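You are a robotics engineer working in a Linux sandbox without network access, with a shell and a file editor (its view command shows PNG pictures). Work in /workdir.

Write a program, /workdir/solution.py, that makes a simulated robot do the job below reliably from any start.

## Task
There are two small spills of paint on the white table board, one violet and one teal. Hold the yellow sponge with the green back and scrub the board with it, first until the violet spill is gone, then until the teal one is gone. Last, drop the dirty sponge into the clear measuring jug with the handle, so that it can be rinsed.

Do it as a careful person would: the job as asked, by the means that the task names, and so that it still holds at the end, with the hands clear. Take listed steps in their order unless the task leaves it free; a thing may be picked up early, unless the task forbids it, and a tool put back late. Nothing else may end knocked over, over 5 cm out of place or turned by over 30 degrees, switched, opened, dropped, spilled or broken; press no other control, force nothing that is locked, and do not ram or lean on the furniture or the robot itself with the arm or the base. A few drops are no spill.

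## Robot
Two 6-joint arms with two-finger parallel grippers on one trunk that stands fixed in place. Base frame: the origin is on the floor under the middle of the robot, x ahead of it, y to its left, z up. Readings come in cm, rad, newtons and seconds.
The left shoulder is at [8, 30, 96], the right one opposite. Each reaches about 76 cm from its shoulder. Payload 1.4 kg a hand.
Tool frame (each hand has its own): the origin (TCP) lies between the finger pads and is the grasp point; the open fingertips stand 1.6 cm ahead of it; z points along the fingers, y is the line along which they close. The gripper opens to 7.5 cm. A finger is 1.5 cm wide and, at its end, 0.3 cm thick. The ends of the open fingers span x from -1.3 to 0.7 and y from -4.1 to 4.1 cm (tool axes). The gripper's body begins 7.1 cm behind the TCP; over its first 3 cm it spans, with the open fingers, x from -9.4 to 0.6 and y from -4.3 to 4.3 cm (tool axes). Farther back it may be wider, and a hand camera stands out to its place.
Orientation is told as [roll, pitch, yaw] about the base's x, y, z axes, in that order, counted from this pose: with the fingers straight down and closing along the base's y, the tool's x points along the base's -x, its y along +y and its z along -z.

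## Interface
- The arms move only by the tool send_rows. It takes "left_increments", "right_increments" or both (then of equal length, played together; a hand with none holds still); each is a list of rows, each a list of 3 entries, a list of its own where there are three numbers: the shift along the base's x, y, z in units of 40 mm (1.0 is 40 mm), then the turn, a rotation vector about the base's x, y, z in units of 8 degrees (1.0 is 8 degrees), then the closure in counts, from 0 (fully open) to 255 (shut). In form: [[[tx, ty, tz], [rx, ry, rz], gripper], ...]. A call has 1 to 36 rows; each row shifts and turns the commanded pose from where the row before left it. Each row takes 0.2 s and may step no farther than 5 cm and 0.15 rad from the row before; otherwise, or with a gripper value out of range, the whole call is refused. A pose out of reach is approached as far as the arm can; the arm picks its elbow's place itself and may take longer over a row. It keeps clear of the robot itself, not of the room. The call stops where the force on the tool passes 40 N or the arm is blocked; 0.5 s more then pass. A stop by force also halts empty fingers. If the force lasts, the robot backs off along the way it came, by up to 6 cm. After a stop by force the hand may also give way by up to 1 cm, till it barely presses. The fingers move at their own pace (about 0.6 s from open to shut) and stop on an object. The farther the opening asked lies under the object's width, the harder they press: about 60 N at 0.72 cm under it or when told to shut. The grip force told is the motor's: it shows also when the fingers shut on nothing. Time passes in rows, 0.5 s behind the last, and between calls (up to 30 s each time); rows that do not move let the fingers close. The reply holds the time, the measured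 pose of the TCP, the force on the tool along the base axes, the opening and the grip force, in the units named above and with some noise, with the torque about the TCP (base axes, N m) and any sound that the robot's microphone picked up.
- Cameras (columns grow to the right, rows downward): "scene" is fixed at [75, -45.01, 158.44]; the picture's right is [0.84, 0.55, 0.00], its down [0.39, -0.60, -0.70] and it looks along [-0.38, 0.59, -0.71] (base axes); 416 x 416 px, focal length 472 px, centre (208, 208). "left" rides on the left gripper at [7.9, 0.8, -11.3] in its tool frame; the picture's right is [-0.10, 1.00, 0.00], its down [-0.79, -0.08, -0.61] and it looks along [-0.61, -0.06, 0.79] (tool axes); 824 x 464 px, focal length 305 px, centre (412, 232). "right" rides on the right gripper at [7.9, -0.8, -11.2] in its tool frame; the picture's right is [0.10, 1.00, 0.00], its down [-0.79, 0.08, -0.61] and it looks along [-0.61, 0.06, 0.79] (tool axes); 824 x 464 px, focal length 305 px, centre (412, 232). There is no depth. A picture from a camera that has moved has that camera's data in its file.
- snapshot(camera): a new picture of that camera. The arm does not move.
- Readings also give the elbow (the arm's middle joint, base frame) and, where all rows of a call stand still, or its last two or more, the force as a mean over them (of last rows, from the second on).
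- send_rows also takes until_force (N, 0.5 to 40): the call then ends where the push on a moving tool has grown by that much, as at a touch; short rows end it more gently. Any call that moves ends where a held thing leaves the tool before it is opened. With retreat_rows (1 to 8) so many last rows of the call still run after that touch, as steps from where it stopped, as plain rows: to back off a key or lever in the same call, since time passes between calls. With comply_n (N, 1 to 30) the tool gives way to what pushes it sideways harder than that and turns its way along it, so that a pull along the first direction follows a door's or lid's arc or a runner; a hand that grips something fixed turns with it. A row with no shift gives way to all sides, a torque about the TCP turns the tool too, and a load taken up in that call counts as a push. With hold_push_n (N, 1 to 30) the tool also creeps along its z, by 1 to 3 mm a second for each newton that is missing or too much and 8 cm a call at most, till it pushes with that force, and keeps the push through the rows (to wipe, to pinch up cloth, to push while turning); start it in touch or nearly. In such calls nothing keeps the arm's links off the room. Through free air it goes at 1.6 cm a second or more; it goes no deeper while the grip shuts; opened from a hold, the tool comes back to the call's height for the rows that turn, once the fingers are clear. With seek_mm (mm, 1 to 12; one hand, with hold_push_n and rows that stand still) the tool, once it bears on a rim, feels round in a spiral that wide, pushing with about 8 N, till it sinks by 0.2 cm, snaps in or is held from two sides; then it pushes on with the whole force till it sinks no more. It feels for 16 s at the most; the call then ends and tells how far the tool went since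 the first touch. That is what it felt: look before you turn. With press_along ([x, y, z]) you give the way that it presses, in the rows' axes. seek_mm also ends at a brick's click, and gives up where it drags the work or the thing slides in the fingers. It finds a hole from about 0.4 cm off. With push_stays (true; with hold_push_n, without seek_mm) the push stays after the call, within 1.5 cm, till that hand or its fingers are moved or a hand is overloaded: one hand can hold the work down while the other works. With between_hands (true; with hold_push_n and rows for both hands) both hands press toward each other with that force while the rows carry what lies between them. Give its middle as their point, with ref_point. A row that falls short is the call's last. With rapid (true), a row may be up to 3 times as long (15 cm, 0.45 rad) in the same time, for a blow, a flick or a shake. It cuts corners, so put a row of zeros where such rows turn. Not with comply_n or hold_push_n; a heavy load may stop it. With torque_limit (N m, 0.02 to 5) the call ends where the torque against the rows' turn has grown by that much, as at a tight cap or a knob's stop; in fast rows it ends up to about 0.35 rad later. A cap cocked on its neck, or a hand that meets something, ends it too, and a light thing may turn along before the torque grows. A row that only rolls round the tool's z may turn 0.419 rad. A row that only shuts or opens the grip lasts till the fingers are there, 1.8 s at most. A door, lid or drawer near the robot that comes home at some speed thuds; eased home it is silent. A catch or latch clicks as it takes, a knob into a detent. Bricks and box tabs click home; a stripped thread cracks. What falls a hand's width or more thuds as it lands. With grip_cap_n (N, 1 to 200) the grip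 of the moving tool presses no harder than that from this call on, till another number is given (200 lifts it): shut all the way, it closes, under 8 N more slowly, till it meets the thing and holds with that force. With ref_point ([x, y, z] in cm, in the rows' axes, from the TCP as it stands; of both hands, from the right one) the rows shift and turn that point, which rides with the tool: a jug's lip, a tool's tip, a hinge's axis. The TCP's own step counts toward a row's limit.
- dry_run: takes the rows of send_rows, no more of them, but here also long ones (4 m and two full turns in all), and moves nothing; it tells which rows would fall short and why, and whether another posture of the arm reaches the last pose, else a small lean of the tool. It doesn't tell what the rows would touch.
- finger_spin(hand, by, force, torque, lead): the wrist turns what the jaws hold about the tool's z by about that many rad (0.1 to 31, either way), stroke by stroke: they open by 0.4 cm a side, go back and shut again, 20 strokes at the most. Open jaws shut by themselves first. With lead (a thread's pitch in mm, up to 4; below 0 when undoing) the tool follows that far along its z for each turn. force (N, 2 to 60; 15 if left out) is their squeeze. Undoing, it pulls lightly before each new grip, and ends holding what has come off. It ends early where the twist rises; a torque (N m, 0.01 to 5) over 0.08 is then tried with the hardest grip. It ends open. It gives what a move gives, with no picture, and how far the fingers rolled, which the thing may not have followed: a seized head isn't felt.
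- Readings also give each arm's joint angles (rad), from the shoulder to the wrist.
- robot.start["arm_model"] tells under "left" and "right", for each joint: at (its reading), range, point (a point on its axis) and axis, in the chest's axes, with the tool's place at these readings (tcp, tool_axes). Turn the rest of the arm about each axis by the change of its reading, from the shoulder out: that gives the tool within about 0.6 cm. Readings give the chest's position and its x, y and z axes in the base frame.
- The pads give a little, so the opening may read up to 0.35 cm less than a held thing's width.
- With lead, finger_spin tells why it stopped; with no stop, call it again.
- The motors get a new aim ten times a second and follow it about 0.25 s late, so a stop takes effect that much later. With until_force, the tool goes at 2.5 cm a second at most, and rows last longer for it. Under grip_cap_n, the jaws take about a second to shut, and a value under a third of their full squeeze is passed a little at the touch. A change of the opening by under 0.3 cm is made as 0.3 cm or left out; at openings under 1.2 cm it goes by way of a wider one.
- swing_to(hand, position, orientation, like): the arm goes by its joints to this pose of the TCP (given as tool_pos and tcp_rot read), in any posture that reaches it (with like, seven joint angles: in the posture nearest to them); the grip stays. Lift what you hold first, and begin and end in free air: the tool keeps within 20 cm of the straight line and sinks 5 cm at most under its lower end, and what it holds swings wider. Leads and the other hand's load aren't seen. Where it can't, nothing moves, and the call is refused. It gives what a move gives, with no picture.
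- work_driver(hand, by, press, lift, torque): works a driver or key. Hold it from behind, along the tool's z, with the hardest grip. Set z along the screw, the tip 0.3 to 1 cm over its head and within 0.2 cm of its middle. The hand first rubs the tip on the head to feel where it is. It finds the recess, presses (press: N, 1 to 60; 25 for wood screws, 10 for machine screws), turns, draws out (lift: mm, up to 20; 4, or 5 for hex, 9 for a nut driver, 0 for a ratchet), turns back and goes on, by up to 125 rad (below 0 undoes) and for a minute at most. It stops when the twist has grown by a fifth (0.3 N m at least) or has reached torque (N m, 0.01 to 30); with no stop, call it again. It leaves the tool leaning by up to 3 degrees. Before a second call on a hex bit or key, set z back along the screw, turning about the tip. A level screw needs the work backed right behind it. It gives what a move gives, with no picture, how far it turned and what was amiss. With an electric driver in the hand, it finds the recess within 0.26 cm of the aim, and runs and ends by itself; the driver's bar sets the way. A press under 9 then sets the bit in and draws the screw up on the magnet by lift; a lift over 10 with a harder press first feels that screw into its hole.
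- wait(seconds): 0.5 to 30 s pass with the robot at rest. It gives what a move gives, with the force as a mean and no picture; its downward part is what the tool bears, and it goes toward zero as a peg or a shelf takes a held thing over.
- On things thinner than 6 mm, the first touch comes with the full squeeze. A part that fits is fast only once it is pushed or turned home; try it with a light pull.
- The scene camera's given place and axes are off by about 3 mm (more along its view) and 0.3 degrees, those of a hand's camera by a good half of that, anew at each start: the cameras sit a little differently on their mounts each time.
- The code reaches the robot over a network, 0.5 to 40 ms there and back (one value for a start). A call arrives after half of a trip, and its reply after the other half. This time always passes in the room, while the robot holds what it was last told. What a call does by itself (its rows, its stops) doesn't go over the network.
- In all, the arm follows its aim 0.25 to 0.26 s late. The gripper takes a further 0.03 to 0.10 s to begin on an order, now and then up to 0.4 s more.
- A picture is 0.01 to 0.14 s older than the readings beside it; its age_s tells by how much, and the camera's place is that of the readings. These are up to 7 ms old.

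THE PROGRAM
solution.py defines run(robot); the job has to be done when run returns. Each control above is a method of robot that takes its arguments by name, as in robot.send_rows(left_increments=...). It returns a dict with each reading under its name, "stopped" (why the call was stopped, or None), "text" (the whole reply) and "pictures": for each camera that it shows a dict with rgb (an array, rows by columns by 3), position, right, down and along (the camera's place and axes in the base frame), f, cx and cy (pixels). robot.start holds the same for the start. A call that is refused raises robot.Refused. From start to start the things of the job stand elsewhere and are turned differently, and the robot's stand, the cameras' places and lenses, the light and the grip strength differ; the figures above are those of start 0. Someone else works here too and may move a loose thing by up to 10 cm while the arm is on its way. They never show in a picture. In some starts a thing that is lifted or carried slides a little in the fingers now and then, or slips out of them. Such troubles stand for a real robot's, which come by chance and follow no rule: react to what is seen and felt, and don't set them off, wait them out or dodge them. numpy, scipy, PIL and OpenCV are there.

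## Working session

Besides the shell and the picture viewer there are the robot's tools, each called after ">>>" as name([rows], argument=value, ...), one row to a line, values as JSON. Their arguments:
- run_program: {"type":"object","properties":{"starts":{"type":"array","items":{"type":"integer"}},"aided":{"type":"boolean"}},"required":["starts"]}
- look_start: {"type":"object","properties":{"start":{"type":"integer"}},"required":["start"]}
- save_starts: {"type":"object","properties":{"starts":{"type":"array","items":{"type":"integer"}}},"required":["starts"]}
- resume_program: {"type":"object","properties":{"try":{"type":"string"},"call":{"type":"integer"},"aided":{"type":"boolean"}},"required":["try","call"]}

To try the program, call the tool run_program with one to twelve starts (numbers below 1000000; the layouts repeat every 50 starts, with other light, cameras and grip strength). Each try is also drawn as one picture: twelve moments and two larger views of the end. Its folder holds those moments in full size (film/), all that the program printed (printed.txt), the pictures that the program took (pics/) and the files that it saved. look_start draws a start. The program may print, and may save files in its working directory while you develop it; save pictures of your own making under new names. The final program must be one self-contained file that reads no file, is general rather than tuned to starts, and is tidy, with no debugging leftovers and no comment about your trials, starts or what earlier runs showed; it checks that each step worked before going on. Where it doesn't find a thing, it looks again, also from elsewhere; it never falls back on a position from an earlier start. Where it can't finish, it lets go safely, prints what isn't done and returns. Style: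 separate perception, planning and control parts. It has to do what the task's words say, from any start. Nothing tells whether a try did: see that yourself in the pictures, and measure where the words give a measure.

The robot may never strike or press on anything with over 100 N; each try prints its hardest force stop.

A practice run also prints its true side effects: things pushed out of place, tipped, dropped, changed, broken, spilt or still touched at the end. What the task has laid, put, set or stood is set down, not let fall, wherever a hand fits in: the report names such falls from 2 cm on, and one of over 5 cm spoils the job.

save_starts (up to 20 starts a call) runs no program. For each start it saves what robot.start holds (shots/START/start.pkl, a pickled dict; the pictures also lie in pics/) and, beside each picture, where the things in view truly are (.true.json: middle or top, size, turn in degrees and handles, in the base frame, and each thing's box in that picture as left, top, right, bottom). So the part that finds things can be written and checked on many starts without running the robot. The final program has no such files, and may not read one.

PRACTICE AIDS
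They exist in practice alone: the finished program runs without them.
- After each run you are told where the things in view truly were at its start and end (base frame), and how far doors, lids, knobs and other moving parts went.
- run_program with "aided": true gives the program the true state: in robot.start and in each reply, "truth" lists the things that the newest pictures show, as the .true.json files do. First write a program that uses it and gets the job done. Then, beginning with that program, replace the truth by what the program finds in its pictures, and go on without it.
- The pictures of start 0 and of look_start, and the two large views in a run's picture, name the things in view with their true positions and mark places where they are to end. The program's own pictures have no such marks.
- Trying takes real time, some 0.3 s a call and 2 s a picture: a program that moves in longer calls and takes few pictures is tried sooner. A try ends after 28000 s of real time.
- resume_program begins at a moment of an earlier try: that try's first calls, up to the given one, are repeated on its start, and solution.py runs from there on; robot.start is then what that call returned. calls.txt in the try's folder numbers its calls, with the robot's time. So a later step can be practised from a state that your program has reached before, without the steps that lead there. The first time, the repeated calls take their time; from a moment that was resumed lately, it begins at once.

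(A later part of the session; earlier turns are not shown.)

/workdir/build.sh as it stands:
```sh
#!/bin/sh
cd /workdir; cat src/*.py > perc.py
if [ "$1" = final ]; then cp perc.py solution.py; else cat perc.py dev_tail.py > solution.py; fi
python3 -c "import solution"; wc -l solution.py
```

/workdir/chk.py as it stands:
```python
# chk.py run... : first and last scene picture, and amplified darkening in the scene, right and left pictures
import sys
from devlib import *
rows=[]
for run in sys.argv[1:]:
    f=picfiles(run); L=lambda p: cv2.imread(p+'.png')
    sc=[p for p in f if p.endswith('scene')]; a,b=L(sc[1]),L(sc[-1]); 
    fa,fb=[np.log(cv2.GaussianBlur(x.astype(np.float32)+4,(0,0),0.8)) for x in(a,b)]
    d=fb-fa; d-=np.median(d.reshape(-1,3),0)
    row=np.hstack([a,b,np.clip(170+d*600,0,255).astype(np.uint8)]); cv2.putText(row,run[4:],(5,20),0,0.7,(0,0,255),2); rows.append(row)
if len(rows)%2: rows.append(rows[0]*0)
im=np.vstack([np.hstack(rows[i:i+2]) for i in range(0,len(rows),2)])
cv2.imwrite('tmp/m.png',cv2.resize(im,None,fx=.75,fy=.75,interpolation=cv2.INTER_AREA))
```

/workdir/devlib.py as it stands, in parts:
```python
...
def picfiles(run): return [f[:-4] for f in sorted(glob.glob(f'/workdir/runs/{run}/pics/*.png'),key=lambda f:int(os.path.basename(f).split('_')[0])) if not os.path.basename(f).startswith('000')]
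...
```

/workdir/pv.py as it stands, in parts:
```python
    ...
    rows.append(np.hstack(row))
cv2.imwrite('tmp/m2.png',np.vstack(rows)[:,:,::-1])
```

View /workdir/tmp/m.png

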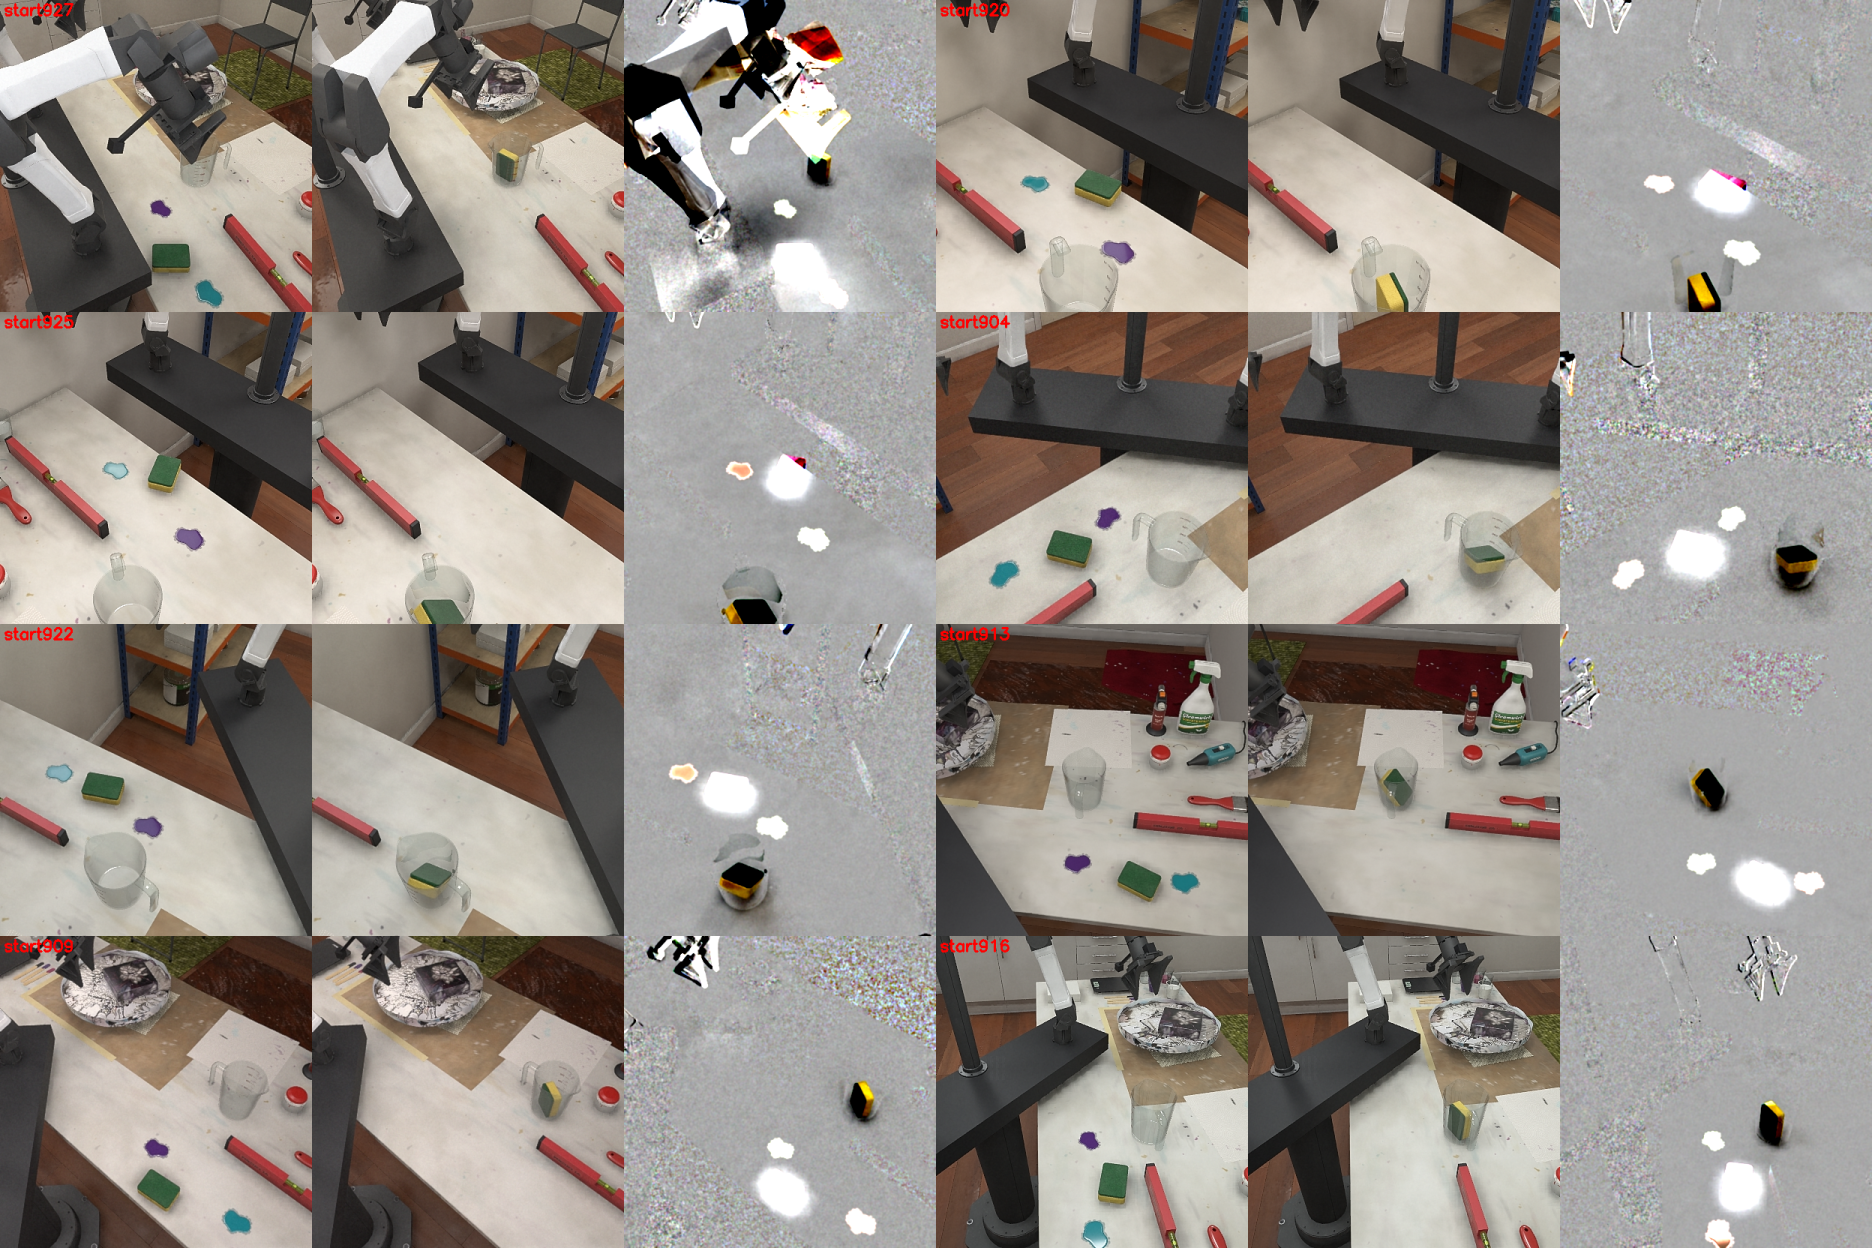

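```bash
cd /workdir && ./build.sh final && python3 - <<'E'
import ast,re,collections
s=open('solution.py').read()
t=ast.parse(s)
names=collections.Counter(re.findall(r'[A-Za-z_][A-Za-z_0-9]*',s))
for n in ast.walk(t):
    if isinstance(n,(ast.FunctionDef,ast.ClassDef)) and names[n.name]<2 and n.name!='run': print('unused',n.name)
    if isinstance(n,ast.Name) and isinstance(n.ctx,ast.Store) and names[n.id]<2: print('unused var',n.id)
    if isinstance(n,(ast.Import,ast.ImportFrom)):
        for a in n.names:
            if names[(a.asname or a.name)]<2: print('unused import',a.name)
print(re.findall(r'open\(|truth|pickle|trial|debug',s))
E
grep -n -i "start [0-9]\|run [0-9]\|earlier run\|TODO" solution.py; md5sum solution.py; cp solution.py tmp/final_031.py; tail -15 solution.py
```

```text
1640 solution.py
[]
bcc909816233bdc7dac3df976395a536  solution.py
                return
        with suppress(Setback, self.rig.robot.Refused):
            self.park(self.lookouts()[0])


def run(robot):
    job = Job(robot)
    job.do()
    undone = [f"the {colour} spill is not seen to be gone" for colour in COLOURS
              if colour not in job.chores or not job.chores[colour].clean]
    undone += ["the sponge is not seen in the jug"] * (not job.rinsing)
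    if undone:
        print("Not done: " + "; ".join(undone) + ".")
    else:
        print("Both spills are gone and the sponge is in the jug.")
```

>>> run_program(starts=[32,33,34,35,36,37,38,39])

```text
start 32: the program ran to its end; ended at 202 s after 133 calls; force stops 0; side effects: none; picture: runs/032_start32/film.png
truly, at the start (base frame, cm): sponge middle [50.8, -15.5, 77.6]; measuring jug middle [58.0, 20.0, 83.2], turned -66.0 degrees; paint tray middle [37.1, 65.5, 81.1], turned to 0.0 degrees (shut 0.0, open 360.0); cream grip mat middle [40.9, 65.0, 76.2], turned -35.0 degrees; wet bloom painting middle [42.1, 67.0, 83.6], turned -70.0 degrees; paper towel middle [79.4, 37.6, 76.0], its own corners [[59.7, 36.0, 76.1], [80.9, 17.9, 76.0], [99.0, 39.1, 76.0], [77.8, 57.2, 76.1]], 100% lying open
truly, at the end (base frame, cm): sponge middle [58.1, 20.2, 81.1]; measuring jug middle [58.0, 20.0, 83.2], turned -66.0 degrees; paint tray middle [37.1, 65.5, 81.1], turned to 0.0 degrees (shut 0.0, open 360.0); wet bloom painting middle [42.1, 67.0, 83.6], turned -70.0 degrees; turntable middle [37.0, 65.1, 77.9], turned -45.0 degrees; cream grip mat middle [40.9, 65.0, 76.2], turned -35.0 degrees
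truly, parts that move: paint tray turns from 0 (shut) to 360 (open) degrees: 0 at the start, 0 to 0 on the way, 0 at the end; dial turns from 0 (shut) to 355 (open) degrees: 0 at the start, 0 to 0 on the way, 0 at the end; medium pump slides from 0 (shut) to 13 (open) mm: -0 at the start, -0 to -0 on the way, -0 at the end; gas knob of the torch turns from 0 (shut) to 90 (open) degrees: 0 at the start, 0 to 0 on the way, 0 at the end; igniter of the torch slides from 0 (shut) to 4 (open) mm: -0 at the start, -0 to -0 on the way, -0 at the end
Both spills are gone and the sponge is in the jug.

start 33: the program ran to its end; ended at 208 s after 136 calls; force stops 0; side effects: none; picture: runs/032_start33/film.png
truly, at the start (base frame, cm): sponge middle [43.8, -8.2, 77.6]; measuring jug middle [47.8, 19.0, 83.2], turned -169.0 degrees; paper towel middle [68.8, 41.1, 76.0], its own corners [[49.1, 39.6, 76.1], [70.3, 21.4, 76.0], [88.4, 42.7, 76.0], [67.2, 60.8, 76.1]], 100% lying open; spirit level middle [70.4, -8.8, 78.6], turned -45.0 degrees; cream grip mat middle [30.3, 68.5, 76.2], turned -35.0 degrees; wet bloom painting middle [31.5, 70.6, 83.6], turned -70.0 degrees; dial middle [78.5, 17.7, 80.8], turned to 0.0 degrees (shut 0.0, open 355.0); paint tray middle [26.5, 69.0, 81.1], turned to 0.0 degrees (shut 0.0, open 360.0); timer middle [78.5, 17.7, 77.7], turned -45.0 degrees
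truly, at the end (base frame, cm): sponge middle [48.9, 20.3, 81.1]; measuring jug middle [47.8, 19.0, 83.2], turned -169.0 degrees; wet bloom painting middle [31.5, 70.6, 83.6], turned -70.0 degrees; paint tray middle [26.5, 69.0, 81.1], turned to 0.0 degrees (shut 0.0, open 360.0); cream grip mat middle [30.3, 68.5, 76.2], turned -35.0 degrees
truly, parts that move: dial turns from 0 (shut) to 355 (open) degrees: 0 at the start, 0 to 0 on the way, 0 at the end; paint tray turns from 0 (shut) to 360 (open) degrees: 0 at the start, 0 to 0 on the way, 0 at the end; blower switch slides from 0 (shut) to 14 (open) mm: 0 at the start, 0 to 0 on the way, 0 at the end; medium pump slides from 0 (shut) to 13 (open) mm: -0 at the start, -0 to -0 on the way, -0 at the end; gas knob of the torch turns from 0 (shut) to 90 (open) degrees: 0 at the start, 0 to 0 on the way, 0 at the end; igniter of the torch slides from 0 (shut) to 4 (open) mm: -0 at the start, -0 to -0 on the way, -0 at the end
Both spills are gone and the sponge is in the jug.

start 34: the program ran to its end; ended at 200 s after 133 calls; force stops 0; side effects: none; picture: runs/032_start34/film.png
truly, at the start (base frame, cm): sponge middle [46.5, -7.8, 77.6]; measuring jug middle [52.4, 18.9, 83.2], turned 114.0 degrees; paper towel middle [72.3, 37.6, 76.0], its own corners [[52.6, 36.0, 76.1], [73.9, 17.9, 76.0], [92.0, 39.1, 76.0], [70.8, 57.2, 76.1]], 100% lying open; paint tray middle [30.0, 65.5, 81.1], turned to 0.0 degrees (shut 0.0, open 360.0); cream grip mat middle [33.8, 65.0, 76.2], turned -35.0 degrees; spirit level middle [73.9, -12.4, 78.6], turned -45.0 degrees
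truly, at the end (base frame, cm): sponge middle [52.5, 18.0, 81.1]; measuring jug middle [52.4, 18.9, 83.2], turned 114.0 degrees; wet bloom painting middle [35.0, 67.0, 83.6], turned -70.0 degrees; paint tray middle [30.0, 65.5, 81.1], turned to 0.0 degrees (shut 0.0, open 360.0); turntable middle [29.9, 65.1, 77.9], turned -45.0 degrees; cream grip mat middle [33.8, 65.0, 76.2], turned -35.0 degrees
truly, parts that move: paint tray turns from 0 (shut) to 360 (open) degrees: 0 at the start, 0 to 0 on the way, 0 at the end; dial turns from 0 (shut) to 355 (open) degrees: 0 at the start, 0 to 0 on the way, 0 at the end; medium pump slides from 0 (shut) to 13 (open) mm: -0 at the start, -0 to -0 on the way, -0 at the end; gas knob of the torch turns from 0 (shut) to 90 (open) degrees: 0 at the start, 0 to 0 on the way, 0 at the end; igniter of the torch slides from 0 (shut) to 4 (open) mm: -0 at the start, -0 to -0 on the way, -0 at the end
Both spills are gone and the sponge is in the jug.

start 35: the program ran to its end; ended at 209 s after 136 calls; force stops 0; side effects: none; picture: runs/032_start35/film.png
truly, at the start (base frame, cm): sponge middle [30.1, 5.0, 77.6]; measuring jug middle [60.2, 15.3, 83.2], turned -91.0 degrees; spirit level middle [53.5, -21.0, 78.6], turned -90.0 degrees; cup of varnish middle [52.0, -48.0, 79.6], turned -90.0 degrees; flat brush middle [64.0, -28.0, 76.8], turned -90.0 degrees; jug of pouring medium middle [72.0, -46.0, 83.3], turned -90.0 degrees; blower switch middle [82.0, -26.9, 81.4], slid to 0.0 (shut 0.0, open 1.4); paint blower middle [80.5, -24.1, 78.5], turned -62.0 degrees; dial middle [78.0, -8.0, 80.8], turned to 0.0 degrees (shut 0.0, open 355.0)
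truly, at the end (base frame, cm): sponge middle [60.6, 16.9, 81.1]; measuring jug middle [60.2, 15.3, 83.2], turned -91.0 degrees; cup of varnish middle [52.0, -48.0, 79.6], turned -90.0 degrees; spirit level middle [53.5, -21.0, 78.6], turned -90.0 degrees; medium pump middle [70.1, -46.0, 93.9], slid to -0.0 (shut 0.0, open 1.3)
truly, parts that move: blower switch slides from 0 (shut) to 14 (open) mm: 0 at the start, 0 to 0 on the way, 0 at the end; dial turns from 0 (shut) to 355 (open) degrees: 0 at the start, 0 to 0 on the way, 0 at the end; medium pump slides from 0 (shut) to 13 (open) mm: -0 at the start, -0 to -0 on the way, -0 at the end
Both spills are gone and the sponge is in the jug.

start 36: the program ran to its end; ended at 204 s after 132 calls; force stops 0; side effects: none; picture: runs/032_start36/film.png
truly, at the start (base frame, cm): sponge middle [48.7, -8.3, 77.6]; measuring jug middle [57.6, 15.0, 83.2], turned -137.0 degrees; paper towel middle [75.8, 41.1, 76.0], its own corners [[56.2, 39.6, 76.1], [77.4, 21.4, 76.0], [95.5, 42.7, 76.0], [74.3, 60.8, 76.1]], 100% lying open; paint tray middle [33.6, 69.0, 81.1], turned to 0.0 degrees (shut 0.0, open 360.0); cream grip mat middle [37.3, 68.5, 76.2], turned -35.0 degrees; spirit level middle [77.4, -8.8, 78.6], turned -45.0 degrees
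truly, at the end (base frame, cm): sponge middle [58.9, 16.2, 80.9]; measuring jug middle [57.6, 15.0, 83.2], turned -137.0 degrees; paint tray middle [33.6, 69.0, 81.1], turned to 0.0 degrees (shut 0.0, open 360.0); wet bloom painting middle [38.5, 70.6, 83.6], turned -70.0 degrees; turntable middle [33.4, 68.7, 77.9], turned -45.0 degrees; cream grip mat middle [37.3, 68.5, 76.2], turned -35.0 degrees
truly, parts that move: paint tray turns from 0 (shut) to 360 (open) degrees: 0 at the start, 0 to 0 on the way, 0 at the end; dial turns from 0 (shut) to 355 (open) degrees: 0 at the start, 0 to 0 on the way, 0 at the end; medium pump slides from 0 (shut) to 13 (open) mm: -0 at the start, -0 to -0 on the way, -0 at the end; gas knob of the torch turns from 0 (shut) to 90 (open) degrees: 0 at the start, 0 to 0 on the way, 0 at the end; igniter of the torch slides from 0 (shut) to 4 (open) mm: -0 at the start, -0 to -0 on the way, -0 at the end
Both spills are gone and the sponge is in the jug.

start 37: the program ran to its end; ended at 261 s after 167 calls; force stops 0; side effects: none; picture: runs/032_start37/film.png
truly, at the start (base frame, cm): sponge middle [55.6, -7.9, 77.6]; measuring jug middle [59.5, 13.7, 83.2], turned 52.0 degrees; paint tray middle [33.6, 61.9, 81.1], turned to 0.0 degrees (shut 0.0, open 360.0); cream grip mat middle [37.3, 61.4, 76.2], turned -35.0 degrees; paper towel middle [75.8, 34.0, 76.0], its own corners [[56.2, 32.5, 76.1], [77.4, 14.4, 76.0], [95.5, 35.6, 76.0], [74.3, 53.7, 76.1]], 100% lying open; spirit level middle [77.4, -15.9, 78.6], turned -45.0 degrees
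truly, at the end (base frame, cm): sponge middle [58.5, 12.2, 81.1]; measuring jug middle [59.5, 13.7, 83.2], turned 52.0 degrees; paint tray middle [33.6, 61.9, 81.1], turned to 0.0 degrees (shut 0.0, open 360.0); wet bloom painting middle [38.5, 63.5, 83.6], turned -70.0 degrees; turntable middle [33.4, 61.6, 77.9], turned -45.0 degrees; cream grip mat middle [37.3, 61.4, 76.2], turned -35.0 degrees
truly, parts that move: paint tray turns from 0 (shut) to 360 (open) degrees: 0 at the start, 0 to 0 on the way, 0 at the end; dial turns from 0 (shut) to 355 (open) degrees: 0 at the start, 0 to 0 on the way, 0 at the end; medium pump slides from 0 (shut) to 13 (open) mm: -0 at the start, -0 to -0 on the way, -0 at the end; gas knob of the torch turns from 0 (shut) to 90 (open) degrees: 0 at the start, 0 to 0 on the way, 0 at the end; igniter of the torch slides from 0 (shut) to 4 (open) mm: -0 at the start, -0 to -0 on the way, -0 at the end
Both spills are gone and the sponge is in the jug.

start 38: the program ran to its end; ended at 256 s after 159 calls; force stops 0; side effects: none; picture: runs/032_start38/film.png
truly, at the start (base frame, cm): sponge middle [46.2, -10.7, 77.6]; measuring jug middle [51.2, 21.9, 83.2], turned 10.0 degrees; paper towel middle [68.8, 41.1, 76.0], its own corners [[49.1, 39.6, 76.1], [70.3, 21.4, 76.0], [88.4, 42.7, 76.0], [67.2, 60.8, 76.1]], 100% lying open; spirit level middle [70.4, -8.8, 78.6], turned -45.0 degrees; dial middle [78.5, 17.7, 80.8], turned to 0.0 degrees (shut 0.0, open 355.0); cream grip mat middle [30.3, 68.5, 76.2], turned -35.0 degrees; timer middle [78.5, 17.7, 77.7], turned -45.0 degrees
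truly, at the end (base frame, cm): sponge middle [49.3, 20.9, 81.1]; measuring jug middle [51.2, 21.9, 83.2], turned 10.0 degrees; wet bloom painting middle [31.5, 70.6, 83.6], turned -70.0 degrees; paint tray middle [26.5, 69.0, 81.1], turned to 0.0 degrees (shut 0.0, open 360.0); cream grip mat middle [30.3, 68.5, 76.2], turned -35.0 degrees
truly, parts that move: dial turns from 0 (shut) to 355 (open) degrees: 0 at the start, 0 to 0 on the way, 0 at the end; paint tray turns from 0 (shut) to 360 (open) degrees: 0 at the start, 0 to 0 on the way, 0 at the end; medium pump slides from 0 (shut) to 13 (open) mm: -0 at the start, -0 to -0 on the way, -0 at the end; gas knob of the torch turns from 0 (shut) to 90 (open) degrees: 0 at the start, 0 to 0 on the way, 0 at the end; igniter of the torch slides from 0 (shut) to 4 (open) mm: -0 at the start, -0 to -0 on the way, -0 at the end
Both spills are gone and the sponge is in the jug.

start 39: the program ran to its end; ended at 203 s after 136 calls; force stops 0; side effects: none; picture: runs/032_start39/film.png
truly, at the start (base frame, cm): sponge middle [48.7, -15.5, 77.6]; measuring jug middle [55.1, 12.4, 83.2], turned -17.0 degrees; paint tray middle [33.6, 61.9, 81.1], turned to 0.0 degrees (shut 0.0, open 360.0); cream grip mat middle [37.3, 61.4, 76.2], turned -35.0 degrees; paper towel middle [75.8, 34.0, 76.0], its own corners [[56.2, 32.5, 76.1], [77.4, 14.4, 76.0], [95.5, 35.6, 76.0], [74.3, 53.7, 76.1]], 100% lying open; spirit level middle [77.4, -15.9, 78.6], turned -45.0 degrees
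truly, at the end (base frame, cm): sponge middle [54.0, 13.1, 80.9]; measuring jug middle [55.1, 12.4, 83.2], turned -17.0 degrees; wet bloom painting middle [38.5, 63.5, 83.6], turned -70.0 degrees; paint tray middle [33.6, 61.9, 81.1], turned to 0.0 degrees (shut 0.0, open 360.0); turntable middle [33.4, 61.6, 77.9], turned -45.0 degrees; cream grip mat middle [37.3, 61.4, 76.2], turned -35.0 degrees
truly, parts that move: paint tray turns from 0 (shut) to 360 (open) degrees: 0 at the start, 0 to 0 on the way, 0 at the end; dial turns from 0 (shut) to 355 (open) degrees: 0 at the start, 0 to 0 on the way, 0 at the end; gas knob of the torch turns from 0 (shut) to 90 (open) degrees: 0 at the start, 0 to 0 on the way, 0 at the end; igniter of the torch slides from 0 (shut) to 4 (open) mm: -0 at the start, -0 to -0 on the way, -0 at the end
Both spills are gone and the sponge is in the jug.
```

```bash
cd /workdir && python3 chk.py $(for s in 32 33 34 35 36 37 38 39; do echo 032_start$s; done) 2>&1 | tail -3; ls runs/032_start37; wc -l runs/032_start37/calls.txt; sed -n 1,12p runs/032_start37/calls.txt | cut -c1-200
```

```text
calls.txt
film
film.png
pics
printed.txt
solution.py
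167 runs/032_start37/calls.txt
1 0.1 s snapshot
2 3.1 s send_rows
3 5.4 s send_rows
4 8.4 s send_rows
5 11.2 s send_rows
6 11.2 s snapshot
7 11.2 s snapshot
8 11.2 s snapshot
9 17.8 s send_rows
10 17.9 s snapshot
11 20.5 s send_rows
12 20.6 s snapshot
```

View /workdir/tmp/m.png

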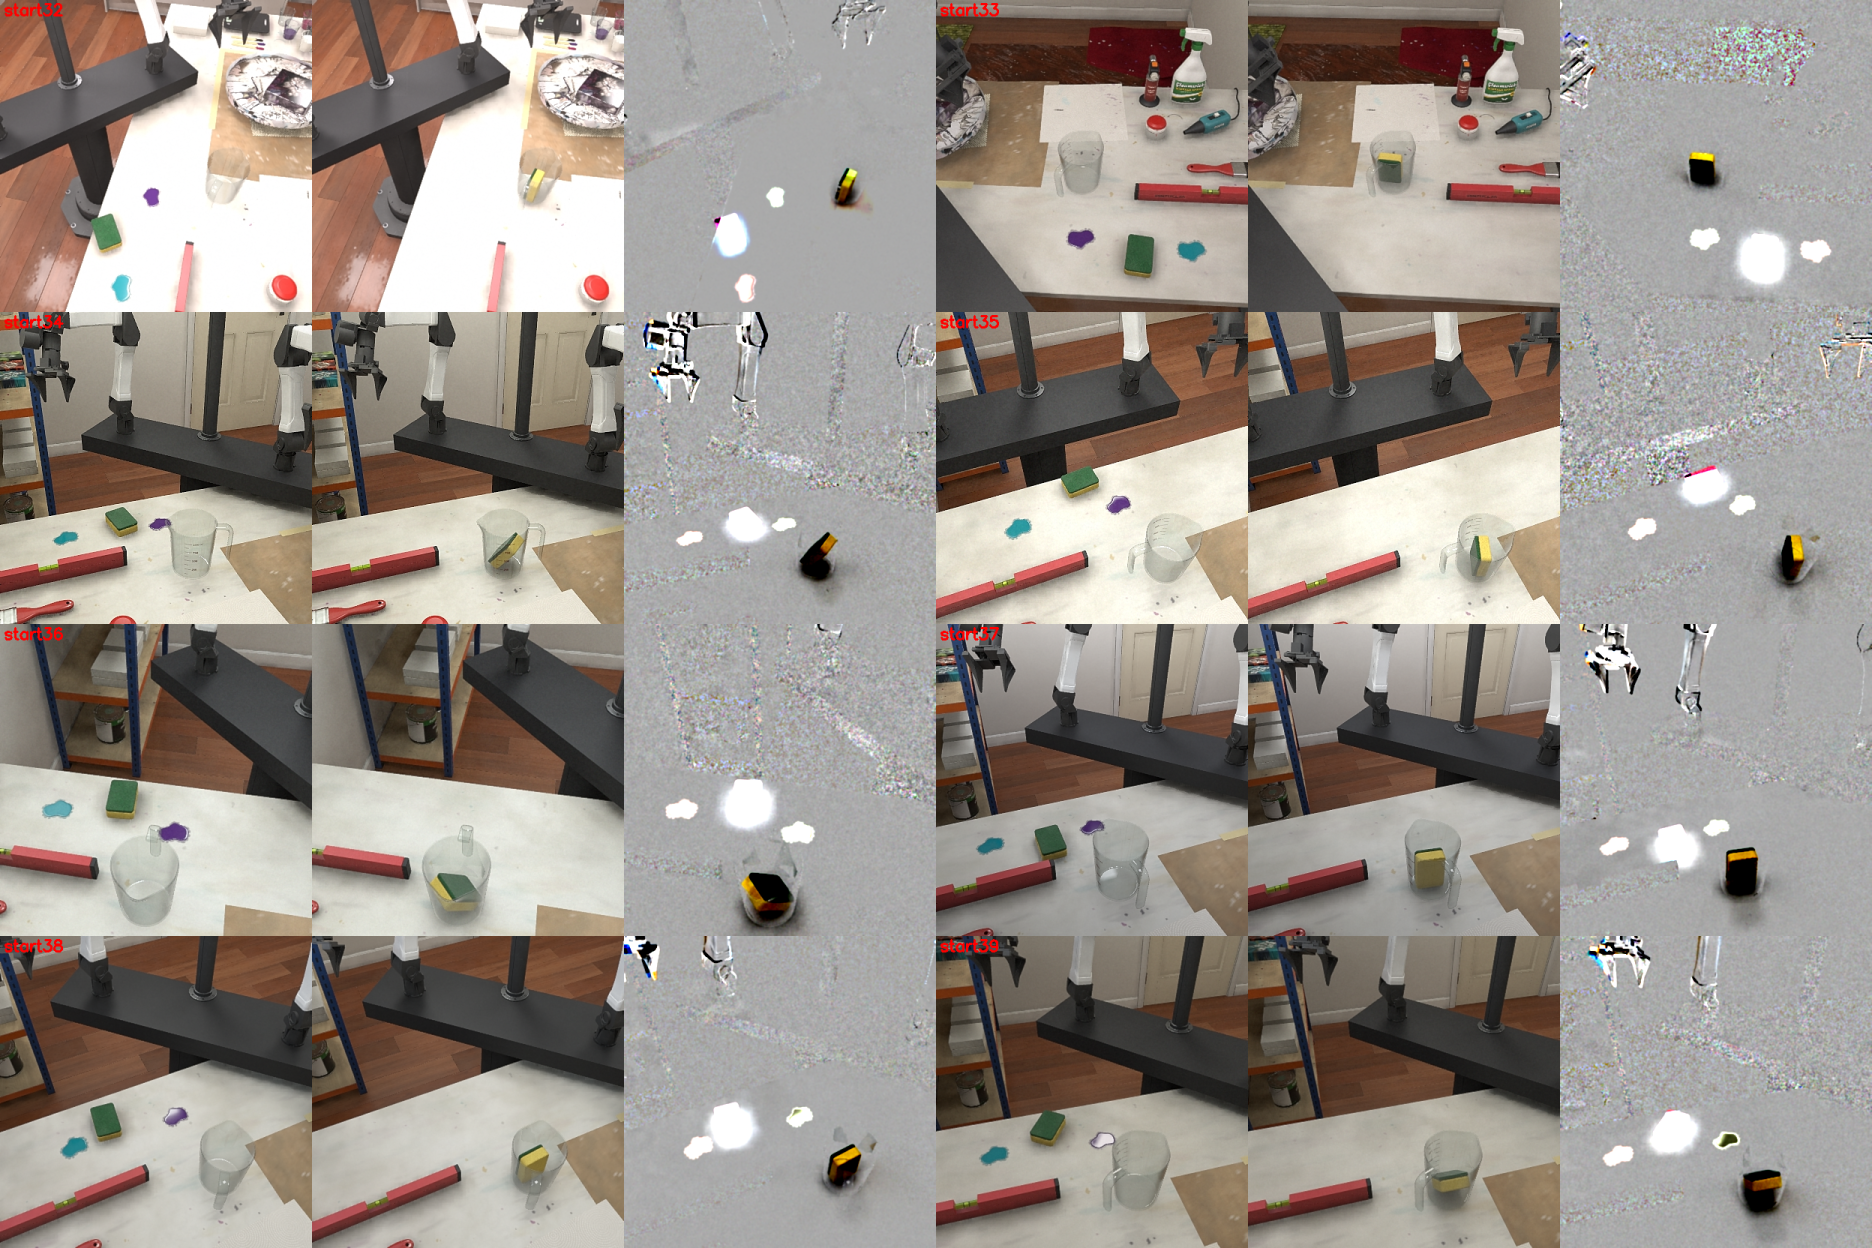

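```bash
cd /workdir && cat > chk2.py <<'E'
# chk2.py run... : the last hand-camera pictures (right, left) of each run
import sys
from devlib import *
rows=[]
for run in sys.argv[1:]:
    f=picfiles(run); L=lambda p: cv2.imread(p+'.png')
    row=np.hstack([L([p for p in f if p.endswith(c)][-1]) for c in ('right','left')])
    cv2.putText(row,run[4:],(5,20),0,0.7,(0,0,255),2); rows.append(row)
cv2.imwrite('tmp/m2.png',np.vstack(rows))
E
python3 chk2.py 032_start32 032_start37 032_start38 032_start39; for s in 37 38; do ls runs/032_start$s/pics/*.png | xargs -n1 basename | tr '\n' ' ' | cut -c1-1500; echo; done
```

```text
000_left.png 000_right.png 000_scene.png 001_scene.png 008_scene.png 009_right.png 010_left.png 013_right.png 015_right.png 018_right.png 020_right.png 022_right.png 025_right.png 027_right.png 030_scene.png 031_right.png 032_left.png 035_scene.png 036_left.png 038_right.png 040_right.png 046_right.png 049_right.png 055_right.png 059_right.png 061_right.png 062_scene.png 063_left.png 065_right.png 066_scene.png 067_left.png 098_right.png 099_scene.png 100_left.png 102_right.png 103_scene.png 104_left.png 135_right.png 136_scene.png 137_left.png 140_right.png 141_scene.png 142_left.png 144_right.png 145_scene.png 146_left.png 173_right.png 174_scene.png 175_left.png 177_right.png 178_scene.png 179_left.png 182_right.png 183_scene.png 184_left.png 187_scene.png 188_left.png 192_scene.png 193_right.png 194_left.png 

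000_left.png 000_right.png 000_scene.png 001_scene.png 008_scene.png 009_right.png 010_left.png 014_right.png 016_right.png 019_right.png 021_right.png 024_right.png 026_right.png 029_right.png 031_scene.png 032_right.png 033_left.png 036_scene.png 037_left.png 038_right.png 040_right.png 042_right.png 044_right.png 047_right.png 051_right.png 054_right.png 055_scene.png 056_left.png 058_right.png 059_scene.png 060_left.png 088_right.png 089_scene.png 090_left.png 092_right.png 093_scene.png 094_left.png 124_right.png 125_scene.png 126_left.png 128_right.png 129_scene.png 130_left.png 132_right.png 133_scene.png 134_left.png 162_right.png 163_scene.png 164_left.png 166_right.png 167_scene.png 168_left.png 170_right.png 171_scene.png 172_left.png 177_scene.png 178_left.png 182_scene.png 183_right.png 184_left.png 
```

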